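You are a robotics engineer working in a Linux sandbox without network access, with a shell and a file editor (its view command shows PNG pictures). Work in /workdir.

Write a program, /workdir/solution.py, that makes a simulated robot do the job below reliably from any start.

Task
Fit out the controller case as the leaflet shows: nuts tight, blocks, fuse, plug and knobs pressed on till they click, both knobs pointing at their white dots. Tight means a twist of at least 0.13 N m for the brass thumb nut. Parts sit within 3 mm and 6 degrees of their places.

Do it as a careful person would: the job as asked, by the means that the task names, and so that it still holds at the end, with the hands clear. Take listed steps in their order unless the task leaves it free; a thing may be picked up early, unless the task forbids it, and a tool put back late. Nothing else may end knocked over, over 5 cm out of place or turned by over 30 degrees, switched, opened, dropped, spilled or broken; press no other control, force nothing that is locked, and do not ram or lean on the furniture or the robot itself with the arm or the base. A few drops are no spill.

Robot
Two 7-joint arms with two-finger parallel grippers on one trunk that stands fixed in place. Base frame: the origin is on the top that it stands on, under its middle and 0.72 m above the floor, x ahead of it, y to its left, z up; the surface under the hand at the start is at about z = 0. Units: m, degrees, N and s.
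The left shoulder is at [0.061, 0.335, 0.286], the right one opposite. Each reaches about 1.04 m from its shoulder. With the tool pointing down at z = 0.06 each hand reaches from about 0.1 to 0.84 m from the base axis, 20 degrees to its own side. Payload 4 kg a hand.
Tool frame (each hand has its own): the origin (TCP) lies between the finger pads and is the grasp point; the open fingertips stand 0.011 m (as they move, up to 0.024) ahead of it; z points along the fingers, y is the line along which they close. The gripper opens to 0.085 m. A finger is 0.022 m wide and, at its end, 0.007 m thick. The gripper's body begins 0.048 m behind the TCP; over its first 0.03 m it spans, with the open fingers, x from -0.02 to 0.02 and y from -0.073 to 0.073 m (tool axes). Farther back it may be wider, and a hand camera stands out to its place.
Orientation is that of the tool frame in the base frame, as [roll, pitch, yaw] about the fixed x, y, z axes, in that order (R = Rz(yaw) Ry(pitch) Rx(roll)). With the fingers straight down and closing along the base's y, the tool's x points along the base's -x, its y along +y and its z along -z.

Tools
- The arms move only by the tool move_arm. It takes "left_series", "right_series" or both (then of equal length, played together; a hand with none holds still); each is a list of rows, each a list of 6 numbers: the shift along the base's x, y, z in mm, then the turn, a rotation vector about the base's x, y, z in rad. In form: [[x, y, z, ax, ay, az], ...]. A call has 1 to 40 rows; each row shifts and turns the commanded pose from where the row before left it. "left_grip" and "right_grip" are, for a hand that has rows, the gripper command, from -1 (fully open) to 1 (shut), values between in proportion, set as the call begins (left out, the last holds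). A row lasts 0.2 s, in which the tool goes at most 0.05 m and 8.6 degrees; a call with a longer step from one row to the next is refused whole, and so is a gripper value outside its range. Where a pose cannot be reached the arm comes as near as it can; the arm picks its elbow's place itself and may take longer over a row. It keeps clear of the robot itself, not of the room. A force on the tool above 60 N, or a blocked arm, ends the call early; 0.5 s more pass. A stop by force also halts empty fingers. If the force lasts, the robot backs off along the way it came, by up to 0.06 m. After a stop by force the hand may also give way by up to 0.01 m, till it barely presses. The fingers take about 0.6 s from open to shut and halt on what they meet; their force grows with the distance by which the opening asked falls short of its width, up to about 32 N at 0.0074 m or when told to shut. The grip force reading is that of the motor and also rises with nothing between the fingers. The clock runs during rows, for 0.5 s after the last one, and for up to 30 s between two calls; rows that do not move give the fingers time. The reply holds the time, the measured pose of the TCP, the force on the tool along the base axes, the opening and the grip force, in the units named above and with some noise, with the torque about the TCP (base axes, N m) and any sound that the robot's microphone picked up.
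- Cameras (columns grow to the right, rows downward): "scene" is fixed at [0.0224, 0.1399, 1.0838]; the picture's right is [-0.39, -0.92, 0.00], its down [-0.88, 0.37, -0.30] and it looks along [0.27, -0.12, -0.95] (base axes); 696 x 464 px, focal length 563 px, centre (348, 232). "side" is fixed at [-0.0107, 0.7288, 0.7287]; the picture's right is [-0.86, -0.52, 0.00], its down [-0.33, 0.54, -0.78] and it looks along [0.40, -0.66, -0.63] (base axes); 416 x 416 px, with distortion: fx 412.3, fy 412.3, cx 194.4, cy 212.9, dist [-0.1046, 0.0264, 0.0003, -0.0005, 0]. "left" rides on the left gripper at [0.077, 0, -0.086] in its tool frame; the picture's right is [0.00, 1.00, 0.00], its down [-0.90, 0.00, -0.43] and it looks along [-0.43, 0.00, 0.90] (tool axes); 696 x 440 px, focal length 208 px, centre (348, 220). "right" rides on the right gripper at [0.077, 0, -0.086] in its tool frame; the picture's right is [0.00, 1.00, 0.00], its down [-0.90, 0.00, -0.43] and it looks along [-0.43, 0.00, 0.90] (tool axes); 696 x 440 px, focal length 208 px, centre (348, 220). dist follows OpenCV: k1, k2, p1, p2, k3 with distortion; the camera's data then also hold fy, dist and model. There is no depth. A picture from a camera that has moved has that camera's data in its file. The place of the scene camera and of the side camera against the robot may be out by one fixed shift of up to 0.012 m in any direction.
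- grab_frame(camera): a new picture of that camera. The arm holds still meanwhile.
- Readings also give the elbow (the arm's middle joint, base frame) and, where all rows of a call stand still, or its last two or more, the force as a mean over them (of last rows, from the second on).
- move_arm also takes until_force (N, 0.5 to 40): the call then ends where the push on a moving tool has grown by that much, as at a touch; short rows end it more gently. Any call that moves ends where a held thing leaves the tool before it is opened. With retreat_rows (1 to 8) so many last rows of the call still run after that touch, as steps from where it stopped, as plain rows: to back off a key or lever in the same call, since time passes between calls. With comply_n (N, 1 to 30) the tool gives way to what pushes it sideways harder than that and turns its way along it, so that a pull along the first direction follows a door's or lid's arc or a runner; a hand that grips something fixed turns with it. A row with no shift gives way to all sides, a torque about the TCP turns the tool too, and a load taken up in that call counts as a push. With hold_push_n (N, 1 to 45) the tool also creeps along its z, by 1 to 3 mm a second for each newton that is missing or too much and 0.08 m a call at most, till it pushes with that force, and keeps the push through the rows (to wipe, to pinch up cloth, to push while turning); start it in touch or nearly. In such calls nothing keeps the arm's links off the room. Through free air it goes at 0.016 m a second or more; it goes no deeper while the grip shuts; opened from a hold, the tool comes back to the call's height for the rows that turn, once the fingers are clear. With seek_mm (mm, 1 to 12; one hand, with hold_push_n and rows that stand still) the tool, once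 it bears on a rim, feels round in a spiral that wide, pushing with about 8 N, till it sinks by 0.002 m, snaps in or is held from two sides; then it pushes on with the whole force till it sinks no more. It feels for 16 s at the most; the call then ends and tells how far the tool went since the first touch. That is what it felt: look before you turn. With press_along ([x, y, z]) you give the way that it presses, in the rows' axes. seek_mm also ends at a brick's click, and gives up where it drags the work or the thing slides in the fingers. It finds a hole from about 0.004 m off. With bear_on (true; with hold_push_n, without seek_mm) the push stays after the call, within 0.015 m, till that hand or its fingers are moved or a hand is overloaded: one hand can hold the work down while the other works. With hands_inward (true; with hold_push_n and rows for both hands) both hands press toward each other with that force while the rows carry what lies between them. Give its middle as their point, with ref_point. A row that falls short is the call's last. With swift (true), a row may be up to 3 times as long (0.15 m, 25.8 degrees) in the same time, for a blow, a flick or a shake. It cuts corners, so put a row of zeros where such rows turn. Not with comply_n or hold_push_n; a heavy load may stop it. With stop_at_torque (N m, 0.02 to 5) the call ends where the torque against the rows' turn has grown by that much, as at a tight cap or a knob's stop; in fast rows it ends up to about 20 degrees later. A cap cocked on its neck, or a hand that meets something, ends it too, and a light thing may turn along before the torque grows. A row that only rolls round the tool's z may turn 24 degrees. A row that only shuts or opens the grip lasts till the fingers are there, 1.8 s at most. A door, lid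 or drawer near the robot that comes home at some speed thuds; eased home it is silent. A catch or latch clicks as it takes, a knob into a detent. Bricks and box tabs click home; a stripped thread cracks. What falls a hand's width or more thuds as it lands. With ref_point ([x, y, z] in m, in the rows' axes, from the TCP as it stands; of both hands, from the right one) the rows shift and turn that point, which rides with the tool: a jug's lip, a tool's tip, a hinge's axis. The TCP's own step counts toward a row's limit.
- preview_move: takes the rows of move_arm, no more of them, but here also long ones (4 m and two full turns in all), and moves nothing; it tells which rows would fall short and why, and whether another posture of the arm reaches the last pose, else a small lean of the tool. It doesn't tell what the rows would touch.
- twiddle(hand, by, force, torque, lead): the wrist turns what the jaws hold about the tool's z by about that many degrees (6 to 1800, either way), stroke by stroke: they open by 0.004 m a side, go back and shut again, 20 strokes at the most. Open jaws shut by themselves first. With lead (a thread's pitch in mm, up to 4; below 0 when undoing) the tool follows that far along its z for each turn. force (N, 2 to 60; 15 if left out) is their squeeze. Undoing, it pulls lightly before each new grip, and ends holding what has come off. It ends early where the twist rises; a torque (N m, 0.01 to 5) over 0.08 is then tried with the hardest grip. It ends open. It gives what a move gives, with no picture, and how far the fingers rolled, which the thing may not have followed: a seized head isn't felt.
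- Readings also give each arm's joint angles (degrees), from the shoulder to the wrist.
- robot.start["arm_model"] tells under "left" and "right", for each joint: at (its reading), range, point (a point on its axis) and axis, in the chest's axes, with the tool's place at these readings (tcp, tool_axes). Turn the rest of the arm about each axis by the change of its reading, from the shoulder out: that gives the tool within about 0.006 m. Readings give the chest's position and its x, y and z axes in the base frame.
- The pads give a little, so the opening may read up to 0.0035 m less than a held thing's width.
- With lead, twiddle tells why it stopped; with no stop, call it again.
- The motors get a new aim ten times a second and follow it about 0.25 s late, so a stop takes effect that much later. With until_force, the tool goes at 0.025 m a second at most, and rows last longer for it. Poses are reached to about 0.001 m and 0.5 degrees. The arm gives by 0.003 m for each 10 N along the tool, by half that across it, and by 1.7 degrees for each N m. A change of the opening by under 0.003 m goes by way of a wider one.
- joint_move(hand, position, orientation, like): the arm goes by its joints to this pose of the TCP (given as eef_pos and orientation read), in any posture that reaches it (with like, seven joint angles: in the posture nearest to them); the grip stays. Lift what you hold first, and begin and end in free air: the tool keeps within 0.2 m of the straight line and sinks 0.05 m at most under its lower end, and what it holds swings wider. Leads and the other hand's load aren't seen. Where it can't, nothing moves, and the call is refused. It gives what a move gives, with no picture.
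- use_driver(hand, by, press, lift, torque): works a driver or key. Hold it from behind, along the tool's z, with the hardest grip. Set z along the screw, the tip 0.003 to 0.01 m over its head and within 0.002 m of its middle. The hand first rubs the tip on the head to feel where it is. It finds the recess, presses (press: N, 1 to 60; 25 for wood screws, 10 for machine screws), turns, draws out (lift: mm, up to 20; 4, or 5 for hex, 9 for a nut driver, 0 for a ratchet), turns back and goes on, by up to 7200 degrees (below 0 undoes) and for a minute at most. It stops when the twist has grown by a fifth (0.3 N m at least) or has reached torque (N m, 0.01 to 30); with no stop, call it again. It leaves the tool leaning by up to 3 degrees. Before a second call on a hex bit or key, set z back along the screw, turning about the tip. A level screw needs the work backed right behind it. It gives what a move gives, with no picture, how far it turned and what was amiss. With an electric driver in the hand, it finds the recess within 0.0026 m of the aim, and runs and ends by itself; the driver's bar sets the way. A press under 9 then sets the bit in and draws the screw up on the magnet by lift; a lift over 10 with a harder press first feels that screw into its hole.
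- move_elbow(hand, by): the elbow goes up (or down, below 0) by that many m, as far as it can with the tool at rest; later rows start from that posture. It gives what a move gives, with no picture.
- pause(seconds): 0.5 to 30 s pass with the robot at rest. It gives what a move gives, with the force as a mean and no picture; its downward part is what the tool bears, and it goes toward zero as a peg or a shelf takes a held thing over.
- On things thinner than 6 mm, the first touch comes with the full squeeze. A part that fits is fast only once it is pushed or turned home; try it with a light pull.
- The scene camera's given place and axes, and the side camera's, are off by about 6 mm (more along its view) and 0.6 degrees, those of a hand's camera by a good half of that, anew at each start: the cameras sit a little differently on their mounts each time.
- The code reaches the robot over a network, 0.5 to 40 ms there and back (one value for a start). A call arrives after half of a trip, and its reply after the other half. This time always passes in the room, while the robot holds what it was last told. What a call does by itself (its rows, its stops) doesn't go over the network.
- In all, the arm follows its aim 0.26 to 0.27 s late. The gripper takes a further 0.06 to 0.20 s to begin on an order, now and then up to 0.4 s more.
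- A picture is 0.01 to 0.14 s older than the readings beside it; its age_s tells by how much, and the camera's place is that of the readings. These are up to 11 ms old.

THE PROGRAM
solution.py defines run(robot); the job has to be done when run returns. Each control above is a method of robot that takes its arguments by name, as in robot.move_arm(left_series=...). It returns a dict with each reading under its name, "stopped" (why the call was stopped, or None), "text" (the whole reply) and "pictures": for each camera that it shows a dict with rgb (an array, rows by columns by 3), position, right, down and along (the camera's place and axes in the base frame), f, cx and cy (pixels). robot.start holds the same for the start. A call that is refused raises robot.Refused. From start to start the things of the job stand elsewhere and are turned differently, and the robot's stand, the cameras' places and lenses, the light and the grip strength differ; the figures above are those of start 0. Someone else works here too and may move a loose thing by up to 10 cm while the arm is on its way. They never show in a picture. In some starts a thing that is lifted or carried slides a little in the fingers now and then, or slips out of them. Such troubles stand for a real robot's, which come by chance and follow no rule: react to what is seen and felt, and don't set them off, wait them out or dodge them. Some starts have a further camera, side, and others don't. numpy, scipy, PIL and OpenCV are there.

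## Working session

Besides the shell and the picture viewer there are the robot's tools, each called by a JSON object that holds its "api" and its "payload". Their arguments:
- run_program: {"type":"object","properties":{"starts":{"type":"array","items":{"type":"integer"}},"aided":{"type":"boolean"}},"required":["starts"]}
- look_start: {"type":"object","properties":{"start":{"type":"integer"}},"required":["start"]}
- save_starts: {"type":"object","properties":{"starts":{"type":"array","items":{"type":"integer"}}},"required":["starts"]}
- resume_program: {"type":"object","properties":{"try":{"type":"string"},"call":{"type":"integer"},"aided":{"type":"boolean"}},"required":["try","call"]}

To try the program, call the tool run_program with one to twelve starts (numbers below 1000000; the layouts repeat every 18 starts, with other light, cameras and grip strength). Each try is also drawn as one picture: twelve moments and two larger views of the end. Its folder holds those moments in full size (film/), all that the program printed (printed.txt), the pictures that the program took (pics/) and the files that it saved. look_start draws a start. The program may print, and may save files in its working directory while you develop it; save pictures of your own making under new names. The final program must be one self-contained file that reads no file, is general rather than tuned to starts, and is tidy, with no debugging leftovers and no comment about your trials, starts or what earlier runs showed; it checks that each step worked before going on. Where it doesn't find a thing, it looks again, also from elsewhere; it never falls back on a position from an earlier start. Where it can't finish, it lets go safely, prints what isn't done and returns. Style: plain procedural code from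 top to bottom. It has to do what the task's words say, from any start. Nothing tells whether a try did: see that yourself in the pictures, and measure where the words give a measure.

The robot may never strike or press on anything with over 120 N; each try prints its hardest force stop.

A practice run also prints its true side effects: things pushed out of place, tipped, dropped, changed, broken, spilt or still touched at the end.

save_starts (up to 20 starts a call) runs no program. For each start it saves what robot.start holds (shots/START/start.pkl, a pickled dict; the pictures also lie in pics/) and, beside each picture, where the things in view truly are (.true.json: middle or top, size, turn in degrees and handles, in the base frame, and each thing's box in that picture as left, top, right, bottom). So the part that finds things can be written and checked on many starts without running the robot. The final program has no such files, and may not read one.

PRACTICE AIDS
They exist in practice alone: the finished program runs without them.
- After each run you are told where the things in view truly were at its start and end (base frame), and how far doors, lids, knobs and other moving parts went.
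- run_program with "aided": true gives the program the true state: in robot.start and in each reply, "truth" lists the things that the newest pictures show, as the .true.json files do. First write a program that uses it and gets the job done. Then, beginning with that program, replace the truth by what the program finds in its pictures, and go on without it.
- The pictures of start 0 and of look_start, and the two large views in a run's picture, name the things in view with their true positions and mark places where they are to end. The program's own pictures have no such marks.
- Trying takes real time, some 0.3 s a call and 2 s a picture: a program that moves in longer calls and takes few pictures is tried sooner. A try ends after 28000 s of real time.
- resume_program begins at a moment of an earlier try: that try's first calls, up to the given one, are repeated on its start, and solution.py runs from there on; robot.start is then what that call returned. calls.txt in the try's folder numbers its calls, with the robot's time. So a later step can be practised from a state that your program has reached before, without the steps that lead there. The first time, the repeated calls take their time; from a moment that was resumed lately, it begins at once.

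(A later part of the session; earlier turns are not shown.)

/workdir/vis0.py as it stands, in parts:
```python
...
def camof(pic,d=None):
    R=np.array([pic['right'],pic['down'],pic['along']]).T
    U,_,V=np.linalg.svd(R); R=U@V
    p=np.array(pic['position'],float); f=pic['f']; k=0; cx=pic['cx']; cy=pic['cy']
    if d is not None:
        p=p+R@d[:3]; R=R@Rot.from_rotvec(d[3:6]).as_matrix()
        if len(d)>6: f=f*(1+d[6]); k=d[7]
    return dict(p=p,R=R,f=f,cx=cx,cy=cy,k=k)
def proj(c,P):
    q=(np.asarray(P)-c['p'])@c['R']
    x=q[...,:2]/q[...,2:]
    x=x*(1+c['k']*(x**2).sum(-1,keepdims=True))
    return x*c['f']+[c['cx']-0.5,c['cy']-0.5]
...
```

View /workdir/tmp/a.png

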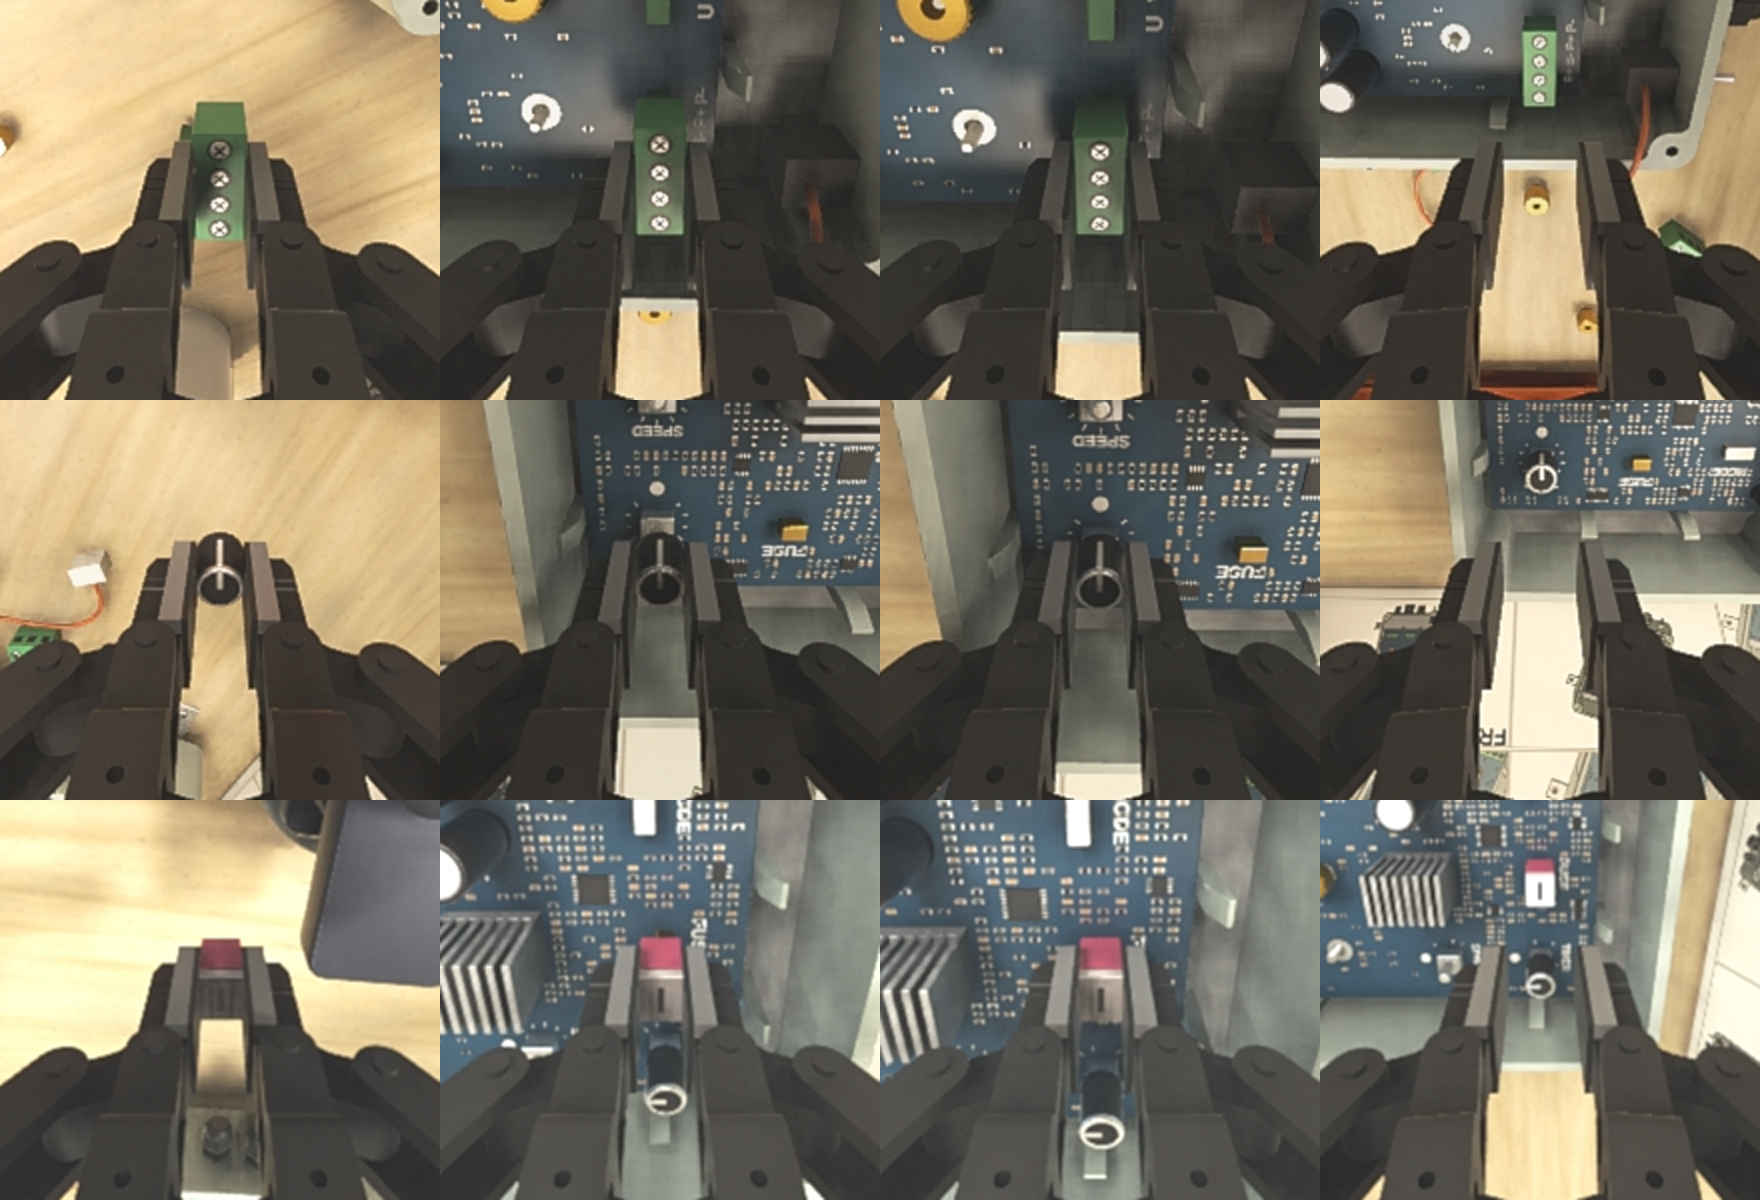

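```bash
cd /workdir
cat > t9.py <<'EOF'
from vis0 import *
ims=[]
for s in (9,15,3,17):
    d=pickle.load(open(f'shots/{s}/start.pkl','rb')); pic=d['pictures']['scene']; c=camof(pic); im=pic['rgb'][...,::-1].copy()
    def line(a,b,col=(0,0,255)):
        u=proj(c,np.array([a,b],float)); cv2.line(im,tuple(u[0].round().astype(int).tolist()),tuple(u[1].round().astype(int).tolist()),col,1)
    def circ(x,y,z,r,col=(0,0,255)):
        a=np.linspace(0,6.283,20); P=np.c_[x+r*np.cos(a),y+r*np.sin(a),z+0*a]
        for i in range(19): line(P[i],P[i+1],col)
    for z in (0,0.1,0.2,0.3,0.4): circ(0,0,z,0.02 if z else 0.045)
    for y in (0.33,-0.33):
        for z in (0,0.15): circ(0.06,y,z,0.046,(255,0,0))
    z=0.1
    for a,b in (((0.06,0.025,z),(0.06,-0.025,z)),((0.06,0.025,z),(-0.08,0.025,z)),((0.06,-0.025,z),(-0.08,-0.025,z))): line(a,b,(0,200,0))
    ims.append(im)
cv2.imwrite('tmp/a.png',np.vstack([np.hstack(ims[:2]),np.hstack(ims[2:])]))
EOF
python3 t9.py
```

```text
(no output)
```

View /workdir/tmp/a.png

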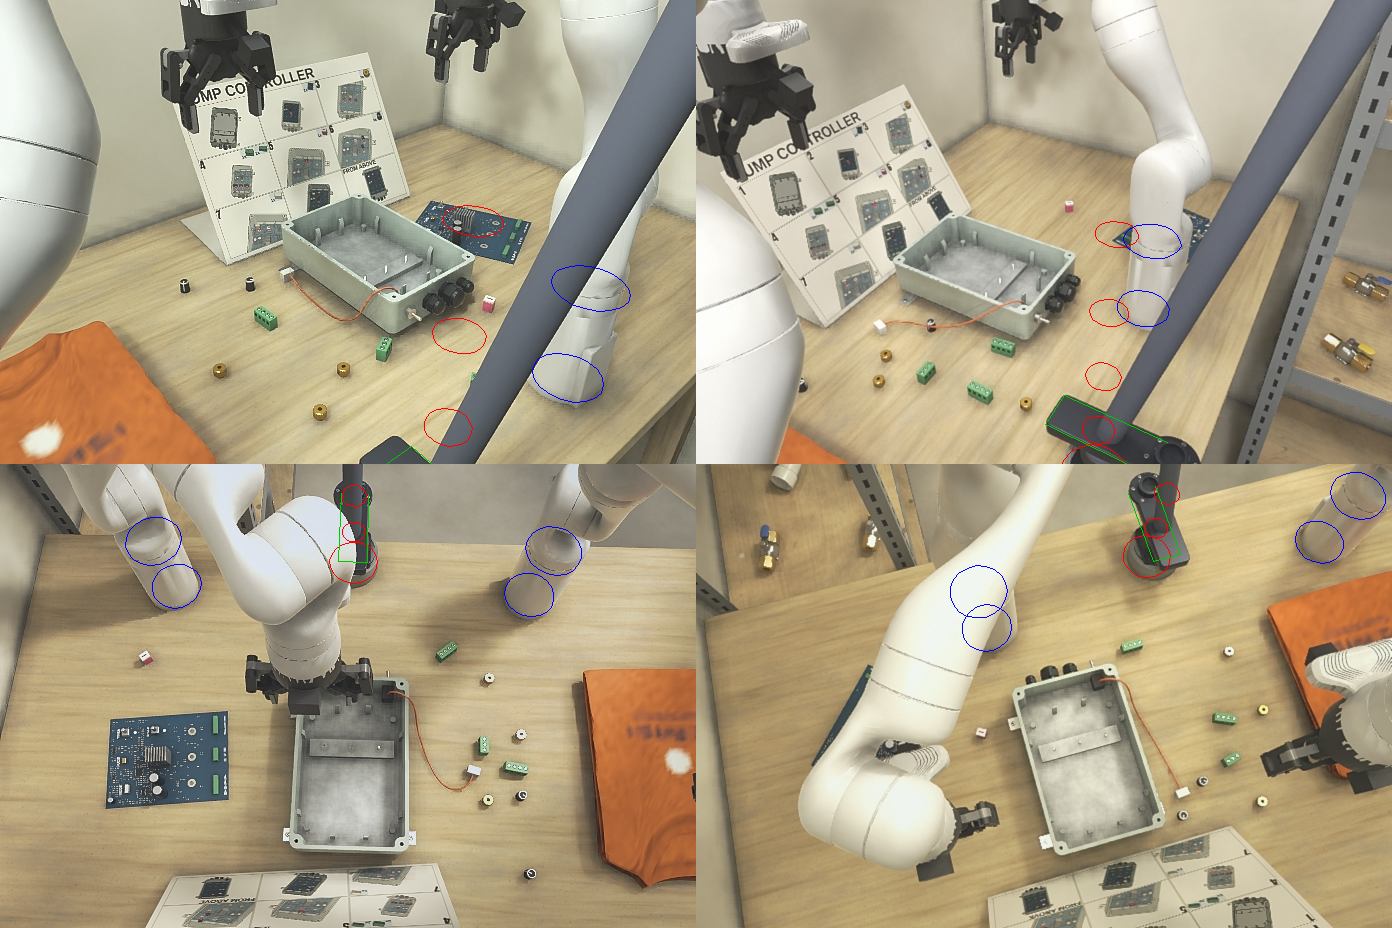

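```bash
cd /workdir; ls; cat lib0.py; cat vis0.py; ls runs shots tmp
```

```text
__pycache__
lib0.py
pics
runs
shots
solution.py
start0
t1.py
t2.py
t3.py
t4.py
t5.py
t6.py
t7.py
t8.py
t9.py
tmp
vis0.py
import numpy as np, pickle
from scipy.spatial.transform import Rotation as Rot
np.set_printoptions(suppress=True,linewidth=200)
def pose(r, hand):
    return np.array(r[hand+'_eef_pos'],float), Rot.from_euler('xyz', r[hand+'_orientation'], degrees=True).as_matrix()

def down(yaw=0.0, pitch=0.0, roll=0.0):
    """tool down; yaw 0: camera on the robot's side looking ahead; pitch>0 tips fingers ahead"""
    return Rot.from_euler('z',yaw,degrees=True).as_matrix() @ Rot.from_euler('y',-pitch,degrees=True).as_matrix() @ Rot.from_euler('x',roll,degrees=True).as_matrix() @ np.diag([-1.,1,-1])

class S:
    last=None; cmd={}; shots=[]

def init(robot):
    S.last=robot.start
    for h in ('left','right'): S.cmd[h]=pose(S.last,h)

def go(robot, hand, p, R=None, grip=None, step=0.04, quiet=False, pad=0, **kw):
    p0,R0=S.cmd[hand]
    if R is None: R=R0
    p=np.array(p,float)
    d=p-p0
    rv=Rot.from_matrix(R@R0.T).as_rotvec()
    n=int(max(1,np.ceil(np.linalg.norm(d)/step),np.ceil(np.degrees(np.linalg.norm(rv))/8)))
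    rows=[list(d/n*1000)+list(rv/n)]*n+[[0]*6]*pad
    a={hand+'_series':rows}
    if grip is not None: a[hand+'_grip']=grip
    S.last=robot.move_arm(**a,**kw)
    p1,R1=pose(S.last,hand)
    S.cmd[hand]=(p,R) if not S.last['stopped'] else (p1,R1)
    if not quiet: print('go',hand,np.round(p,4),'err',np.round((p1-p)*1000,1),np.round(np.degrees(Rot.from_matrix(R1@R.T).as_rotvec()),1),(S.last['stopped'] or '')[:20],'t',S.last['time_s'],'F',S.last[hand+'_ft_force'],'gap',S.last[hand+'_finger_gap'],'q7',S.last[hand+'_joint angles'][6])
    return S.last

def cam_to(robot,hand,target,R,dist,**kw):
    along=R@np.array([-0.43,0,0.903])
    c=np.array(target)-along*dist
    return go(robot,hand,c-R@np.array([0.077,0,-0.086]),R,**kw)

def shot(robot,cam,tag=''):
    r=robot.grab_frame(camera=cam)
    S.shots.append(dict(tag=tag,cam=cam,pic=r['pictures'][cam],read={k:v for k,v in S.last.items() if k not in('pictures','text')}))
    return r['pictures'][cam]

def save():
    pickle.dump(S.shots,open('shots.pkl','wb'))

def Rz(a): return Rot.from_euler('z',a,degrees=True).as_matrix()
def settle(robot,h,p,R=None,n=4,tol=0.0003):
    """closed loop on the measured pose"""
    p=np.array(p,float)
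    for i in range(n):
        pm,Rm=pose(S.last,h); pc,Rc=S.cmd[h]
        e=p-pm
        if np.linalg.norm(e[:2])<tol and abs(e[2])<0.001: break
        go(robot,h,pc+e,None if R is None else R@Rm.T@Rc,quiet=True)
    print('   settled',i,np.round((pose(S.last,h)[0]-p)*1000,1))
def rep(h,tag=''):
    r=S.last
    extra=[l for l in r['text'].split('\n') if not any(l.startswith(k) for k in ('left','right','chest','time_s','truth'))]
    print(tag,'pos',r[h+'_eef_pos'],r[h+'_orientation'],'F',r[h+'_ft_force'],'T',r[h+'_torque'],'gap',r[h+'_finger_gap'],r[h+'_grip_force'],'|',(r['stopped'] or '')[:150],[e for e in extra if not e.startswith('stopped')],r['time_s'])
def call(robot,h,name,**kw):
    S.last=getattr(robot,name)(**kw); rep(h,name)
    S.cmd[h]=pose(S.last,h)
def find(robot,cam,name,near=None):
    r=robot.grab_frame(camera=cam)
    t=r['truth']; t=t['things'] if isinstance(t,dict) else t
    c=[x for x in t if x['name']==name]
    if near is not None: c.sort(key=lambda x:np.linalg.norm(np.array(x['centre'][:2])-near[:2]))
    return c[0]
def G(gap): return 1-gap/0.0425

def Ry(a): return Rot.from_euler('y',a,degrees=True).as_matrix()
def ik(h,p,R,swivel=0):
    s=1 if h=='left' else -1; a,b,c=0.4208,0.3143,0.3095
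    w=np.array(p)-c*R[:,2]-[0.06,0.33*s,0.286]; d=np.linalg.norm(w)
    k=(d*d-a*a-b*b)/(2*a*b)
    if abs(k)>1: return None
    q4=np.degrees(np.arccos(k)); u=w/d; up=np.array([0,0,1.])-u[2]*u; up/=np.linalg.norm(up)
    up=Rot.from_rotvec(u*np.radians(swivel)).apply(up)
    al=(a*a+d*d-b*b)/(2*d); e=u*al+up*np.sqrt(a*a-al*al)
    az=np.degrees(np.arctan2(w[1],w[0])); az_e=np.degrees(np.arctan2(e[1],e[0])); q2=np.degrees(np.arccos(e[2]/a))
    if np.dot(e[:2],w[:2])<0: az_e=(az_e+360)%360-180; q2=-q2
    M=Rz(az_e)@Ry(q2); f=M.T@(w-e); q3=np.degrees(np.arctan2(f[1],f[0]))
    W=(M@Rz(q3)@Ry(q4)).T@R@np.diag([-1.,-1,1])
    q5=np.degrees(np.arctan2(W[1,2],W[0,2])); q5=(q5+90)%180-90
    W=Rz(-q5)@W; q6=np.degrees(np.arctan2(W[0,2],W[2,2])); q7=np.degrees(np.arctan2(W[1,0],W[1,1]))
    return np.array([-s*az_e,q2,s*q3,q4,s*q5,q6,s*q7])
def jm(robot,h,p,R,swivel=0):
    q=ik(h,p,R,swivel); t0=S.last['time_s']
    S.last=robot.joint_move(hand=h,position=[float(x) for x in p],orientation=list(Rot.from_matrix(R).as_euler('xyz',degrees=True)),like=[float(x) for x in q])
    S.cmd[h]=(np.array(p,float),R); p1,R1=pose(S.last,h)
    print('jm',h,np.round(p,3),'err',np.round((p1-p)*1000,1),np.round(np.degrees(Rot.from_matrix(R1@R.T).as_rotvec()),1),'dq',np.round(S.last[h+'_joint angles']-q,0),'q7',round(q[6]),'dt',round(S.last['time_s']-t0,1),S.last['stopped'])
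import numpy as np, cv2, pickle
from scipy.spatial.transform import Rotation as Rot
from scipy.optimize import least_squares
from scipy.ndimage import map_coordinates
np.set_printoptions(suppress=True,linewidth=200)
def camof(pic,d=None):
    R=np.array([pic['right'],pic['down'],pic['along']]).T
    U,_,V=np.linalg.svd(R); R=U@V
    p=np.array(pic['position'],float); f=pic['f']; k=0; cx=pic['cx']; cy=pic['cy']
    if d is not None:
        p=p+R@d[:3]; R=R@Rot.from_rotvec(d[3:6]).as_matrix()
        if len(d)>6: f=f*(1+d[6]); k=d[7]
    return dict(p=p,R=R,f=f,cx=cx,cy=cy,k=k)
def proj(c,P):
    q=(np.asarray(P)-c['p'])@c['R']
    x=q[...,:2]/q[...,2:]
    x=x*(1+c['k']*(x**2).sum(-1,keepdims=True))
    return x*c['f']+[c['cx']-0.5,c['cy']-0.5]
def back(c,uv,z):
    uv=np.asarray(uv,float)
    x=(uv-[c['cx']-0.5,c['cy']-0.5])/c['f']
    r=np.concatenate([x,np.ones(x.shape[:-1]+(1,))],-1)@c['R'].T
    return c['p']+r*((z-c['p'][2])/r[...,2:])
def rect(img,c,o,ax,ay,w,h,res):
    """picture of plane: col along ax, row along ay, centred at o"""
    i=(np.arange(w)-(w-1)/2)*res; j=(np.arange(h)-(h-1)/2)*res
    P=np.asarray(o)+i[None,:,None]*np.asarray(ax)+j[:,None,None]*np.asarray(ay)
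    uv=proj(c,P).astype(np.float32)
    return cv2.remap(img,uv[...,0],uv[...,1],cv2.INTER_CUBIC)
def circle(img,c,P,r,sign=-1,win=0.0015,it=3):
    """refine horizontal circle; returns centre, radius, rms"""
    g=img.astype(float) if img.ndim==2 else img.astype(float).mean(2)
    P=np.array(P,float); a=np.linspace(0,2*np.pi,48,endpoint=False); n=np.c_[np.cos(a),np.sin(a),0*a]
    for _ in range(it):
        s=np.linspace(-win,win,31)
        uv=proj(c,P+n[:,None]*(r+s)[None,:,None])
        v=map_coordinates(g,[uv[...,1],uv[...,0]],order=3,mode='nearest')
        d=sign*np.gradient(v,axis=1); d=np.clip(d-0.5*d.max(1,keepdims=True),0,None)+1e-9
        e=(d*s).sum(1)/d.sum(1)
        A=np.c_[n[:,:2],np.ones(48)]; w=np.ones(48)
        for _ in range(5):
            x=np.linalg.lstsq(A*w[:,None],e*w,rcond=None)[0]; w=1/np.sqrt(1+((e-A@x)/0.0002)**2)
        P[:2]+=x[:2]; r+=x[2]
    return P,r,np.sqrt(np.mean((e-A@x)**2))

def edge_search(img,c,P,N,win,sign=0,ch=None):
    """P points, N 3D normals; search in px along image normal; returns uv found, n2, strength"""
    uv=proj(c,P); T=np.cross(N,[0,0,1.]) if N.shape[1]==3 else None
    t2=proj(c,P+1e-4*T)-uv; t2/=np.linalg.norm(t2,axis=1,keepdims=True)
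    n2=np.c_[t2[:,1],-t2[:,0]]; n2*=np.sign(((proj(c,P+1e-4*N)-uv)*n2).sum(1))[:,None]
    s=np.arange(-win,win+0.01,0.25)
    q=(uv[:,None]+n2[:,None]*s[None,:,None]).astype(np.float32)
    v=cv2.remap(img.astype(np.float32),q[...,0],q[...,1],cv2.INTER_CUBIC)
    if v.ndim==3: v=v@np.array(ch if ch is not None else [1/3]*3)
    d=np.gradient(v,axis=1); d=np.abs(d) if sign==0 else sign*d
    st=d.max(1); k=d.argmax(1)
    w=np.clip(d-0.5*st[:,None],0,None)*(np.abs(np.arange(len(s))[None]-k[:,None])<=6)+1e-9
    e=(w*s).sum(1)/w.sum(1)
    H,W=img.shape[:2]
    ok=(uv[:,0]>5)&(uv[:,0]<W-5)&(uv[:,1]>5)&(uv[:,1]<H-5)&((uv[:,1]<245)|(np.abs(uv[:,0]-348)<65)&(uv[:,1]<340))
    return uv+n2*e[:,None],n2,st*4*ok
def rect_pts(x,n=8):
    cx,cy,z,lx,ly=x; t=np.linspace(-0.35,0.35,n); o=np.ones(n)
    P=np.r_[np.c_[cx+lx/2*o,cy+t*ly],np.c_[cx-lx/2*o,cy+t*ly],np.c_[cx+t*lx,cy+ly/2*o],np.c_[cx+t*lx,cy-ly/2*o]]
    N=np.repeat([[1,0,0],[-1,0,0],[0,1,0],[0,-1,0.]],n,0)
    return np.c_[P,np.full(4*n,z)],N
def circ_pts(x,n=24):
    a=np.linspace(0,2*np.pi,n,endpoint=False); N=np.c_[np.cos(a),np.sin(a),0*a]
    return np.array(x[:3])+N*x[3],N
def multifit(views,fn,x0,o,B,sign=-1,ch=None,wins=(4,3,2,2),thr=8):
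    x=np.array(x0,float)
    for win in wins:
        obs=[]
        for img,c in views:
            P,N=fn(x); uv,n2,st=edge_search(img,c,o+P*0.001@B,N@B,win,sign,ch); obs.append((uv,n2,st>thr))
        def res(x):
            P,N=fn(x)
            return np.concatenate([(((proj(c,o+P*0.001@B)-uv)*n2).sum(1))[ok] for (img,c),(uv,n2,ok) in zip(views,obs)])
        r=least_squares(res,x,loss='cauchy',f_scale=0.3); x=r.x
    return x,np.median(np.abs(r.fun)),len(r.fun)
runs:
002_start0
003_start0
004_start0
005_start0
006_start0
007_start0
008_start0
009_start0
010_start0
011_start0

shots:
0
1
10
11
12
13
14
15
16
17
2
3
4
5
6
7
8
9

tmp:
a.png
b.png
board0.npy
case0.npy
d_right0.npy
scenes0.png
scenes1.png
scenes2.png
```

View /workdir/start0/pics/000_scene.png

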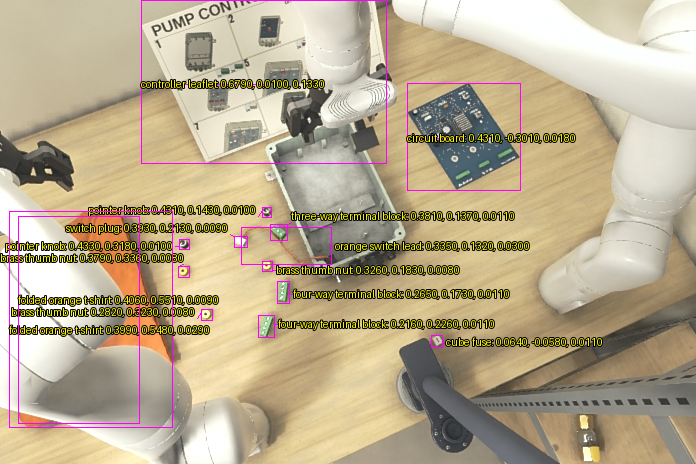

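```bash
cd /workdir; ls shots/0 shots/0/pics; cat shots/0/pics/000_scene.true.json | head -c 3000; echo; cat solution.py
```

```text
shots/0:
pics
start.pkl

shots/0/pics:
000_left.json
000_left.png
000_left.true.json
000_right.json
000_right.png
000_right.true.json
000_scene.json
000_scene.png
000_scene.true.json
000_side.json
000_side.png
000_side.true.json
{"time_s": 0.0, "things": [{"name": "circuit board", "centre": [0.431, -0.301, 0.018], "size": [0.155, 0.203, 0.036], "yaw": -85.0, "tilt": 0, "foot_top_z": [0.0, 0.036], "box": [407, 83, 520, 190]}, {"name": "brass thumb nut", "centre": [0.282, 0.323, 0.008], "size": [0.018, 0.018, 0.015], "yaw": -88.0, "tilt": 0, "foot_top_z": [0.0, 0.015], "box": [201, 309, 212, 320]}, {"name": "brass thumb nut", "centre": [0.379, 0.336, 0.008], "size": [0.018, 0.018, 0.015], "yaw": 110.0, "tilt": 0, "foot_top_z": [0.0, 0.015], "box": [178, 266, 189, 277]}, {"name": "brass thumb nut", "centre": [0.326, 0.183, 0.008], "size": [0.018, 0.018, 0.015], "yaw": 108.0, "tilt": 0, "foot_top_z": [0.0, 0.015], "box": [262, 261, 272, 271]}, {"name": "four-way terminal block", "centre": [0.216, 0.226, 0.011], "size": [0.038, 0.015, 0.021], "yaw": -41.0, "tilt": 0, "foot_top_z": [0.0, 0.021], "box": [258, 315, 274, 337]}, {"name": "three-way terminal block", "centre": [0.381, 0.137, 0.011], "size": [0.029, 0.015, 0.021], "yaw": -152.0, "tilt": 0, "foot_top_z": [0.0, 0.021], "box": [270, 224, 287, 240]}, {"name": "four-way terminal block", "centre": [0.265, 0.173, 0.011], "size": [0.038, 0.015, 0.021], "yaw": -29.0, "tilt": 0, "foot_top_z": [0.0, 0.021], "box": [277, 281, 289, 303]}, {"name": "pointer knob", "centre": [0.431, 0.143, 0.01], "size": [0.015, 0.015, 0.019], "yaw": -65.0, "tilt": 0, "foot_top_z": [0.0, 0.019], "box": [262, 207, 271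, 217]}, {"name": "pointer knob", "centre": [0.433, 0.318, 0.01], "size": [0.015, 0.015, 0.019], "yaw": -153.0, "tilt": 0, "foot_top_z": [0.0, 0.019], "box": [179, 239, 189, 249]}, {"name": "cube fuse", "centre": [0.064, -0.058, 0.011], "size": [0.016, 0.013, 0.022], "yaw": 6.0, "tilt": 0, "foot_top_z": [0.0, 0.022], "box": [431, 335, 442, 347]}, {"name": "switch plug", "centre": [0.393, 0.213, 0.009], "size": [0.021, 0.013, 0.018], "yaw": 40.0, "tilt": 0, "foot_top_z": [0.0, 0.018], "box": [234, 236, 247, 247]}, {"name": "folded orange t-shirt", "centre": [0.399, 0.548, 0.029], "size": [0.286, 0.372, 0.02], "yaw": -89.0, "tilt": 0, "foot_top_z": [0.016, 0.041], "box": [9, 211, 172, 427]}, {"name": "folded orange t-shirt", "centre": [0.406, 0.551, 0.009], "size": [0.286, 0.372, 0.02], "yaw": -91.0, "tilt": 0, "foot_top_z": [-0.004, 0.022], "box": [18, 216, 139, 423]}, {"name": "orange switch lead", "centre": [0.335, 0.132, 0.03], "corners": [[0.277, 0.068, 0.057], [0.277, 0.068, 0.057], [0.41, 0.177, 0.005], [0.397, 0.208, 0.013]], "top_z": 0.084, "box": [241, 227, 331, 264]}, {"name": "controller leaflet", "centre": [0.679, 0.01, 0.133], "size": [0.42, 0.193, 0.265], "yaw": -90.0, "tilt": 0, "foot_top_z": [0.0, 0.265], "box": [141, 0, 386, 163]}]}
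import sys; sys.path.insert(0,'/workdir')
from lib0 import *
C=np.array([0.3945,0.0109,0]); BC=C+[0.010,0,0.034]
def ok(h,p,yaw):
    q=ik(h,p,down(yaw)); return q is not None and abs(q[6])<160
def part(robot,h,name,near,tgt,w,rels,zg=0.031,off=(0,0)):
    near=np.array(near); tg=BC+[tgt[0],tgt[1],0]
    up=[near[0],near[1],0.13]
    jm(robot,h,up,down(-90 if h=='left' else 0)); t=find(robot,h,name,near); phi=t['yaw']+90
    rel=[r for r in rels if ok(h,up,phi+r) and ok(h,tg+[0,0,0.1],r)][0]
    p=np.array(t['centre']); p[2]=0.075
    go(robot,h,S.cmd[h][0],grip=G(w+0.014),quiet=True)
    jm(robot,h,p,down(phi+rel)); t=find(robot,h,name,near); p=np.array(t['centre']); p[2]=zg
    go(robot,h,p,step=0.01,quiet=True); settle(robot,h,p,down(phi+rel))
    go(robot,h,S.cmd[h][0],grip=1,quiet=True); rep(h,'grip')
    pg=pose(S.last,h)[0]; zg=pg[2]
    go(robot,h,S.cmd[h][0]+[0,0,0.11],step=0.02,quiet=True); shot(robot,h,name)
    q=tg+[off[0],off[1],0]; q[2]=zg+0.11
    jm(robot,h,q,down(rel)); q[2]=zg+0.034+tgt[2]+0.004; go(robot,h,q,step=0.015,quiet=True); settle(robot,h,q,down(rel)); shot(robot,h,name)
    go(robot,h,S.cmd[h][0]+[0,0,-0.02],step=0.002,until_force=4,quiet=True); rep(h,'touch'); print('  underside over board',round(pose(S.last,h)[0][2]-zg-0.034,4))
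    call(robot,h,'move_arm',**{h+'_series':[[0]*6]*3},hold_push_n=25,seek_mm=3); print('  underside over board',round(pose(S.last,h)[0][2]-zg-0.034,4))
    shot(robot,h,name)
    go(robot,h,S.cmd[h][0]+[0,0,0.003],step=0.001,until_force=4,quiet=True); rep(h,'pull')
    go(robot,h,S.cmd[h][0],grip=G(w+0.008),quiet=True); go(robot,h,S.cmd[h][0]+[0,0,0.08],step=0.02,quiet=True); shot(robot,h,name)
def run(robot):
    init(robot); h='left'
    call(robot,h,'twiddle',hand=h,by=1500,lead=1.0,torque=0.18)
    print([ (k,v) for k,v in S.last.items() if k not in ('text','truth','pictures') and not k.startswith(('left_','right_','chest'))])
    go(robot,h,S.cmd[h][0]+[0,0,0.08],quiet=True)
    part(robot,h,'four-way terminal block',[0.265,0.173],[-0.081,0.052,0.008],0.015,(-90,90))
    part(robot,h,'pointer knob',[0.433,0.318],[0.072,-0.05,0.019],0.015,(0,-90,180,90))
    jm(robot,h,[0.36,0.45,0.3],down(-90))
    part(robot,'right','cube fuse',[0.064,-0.058],[0.072,0,0.0075],0.013,(-90,90))
    save()
```

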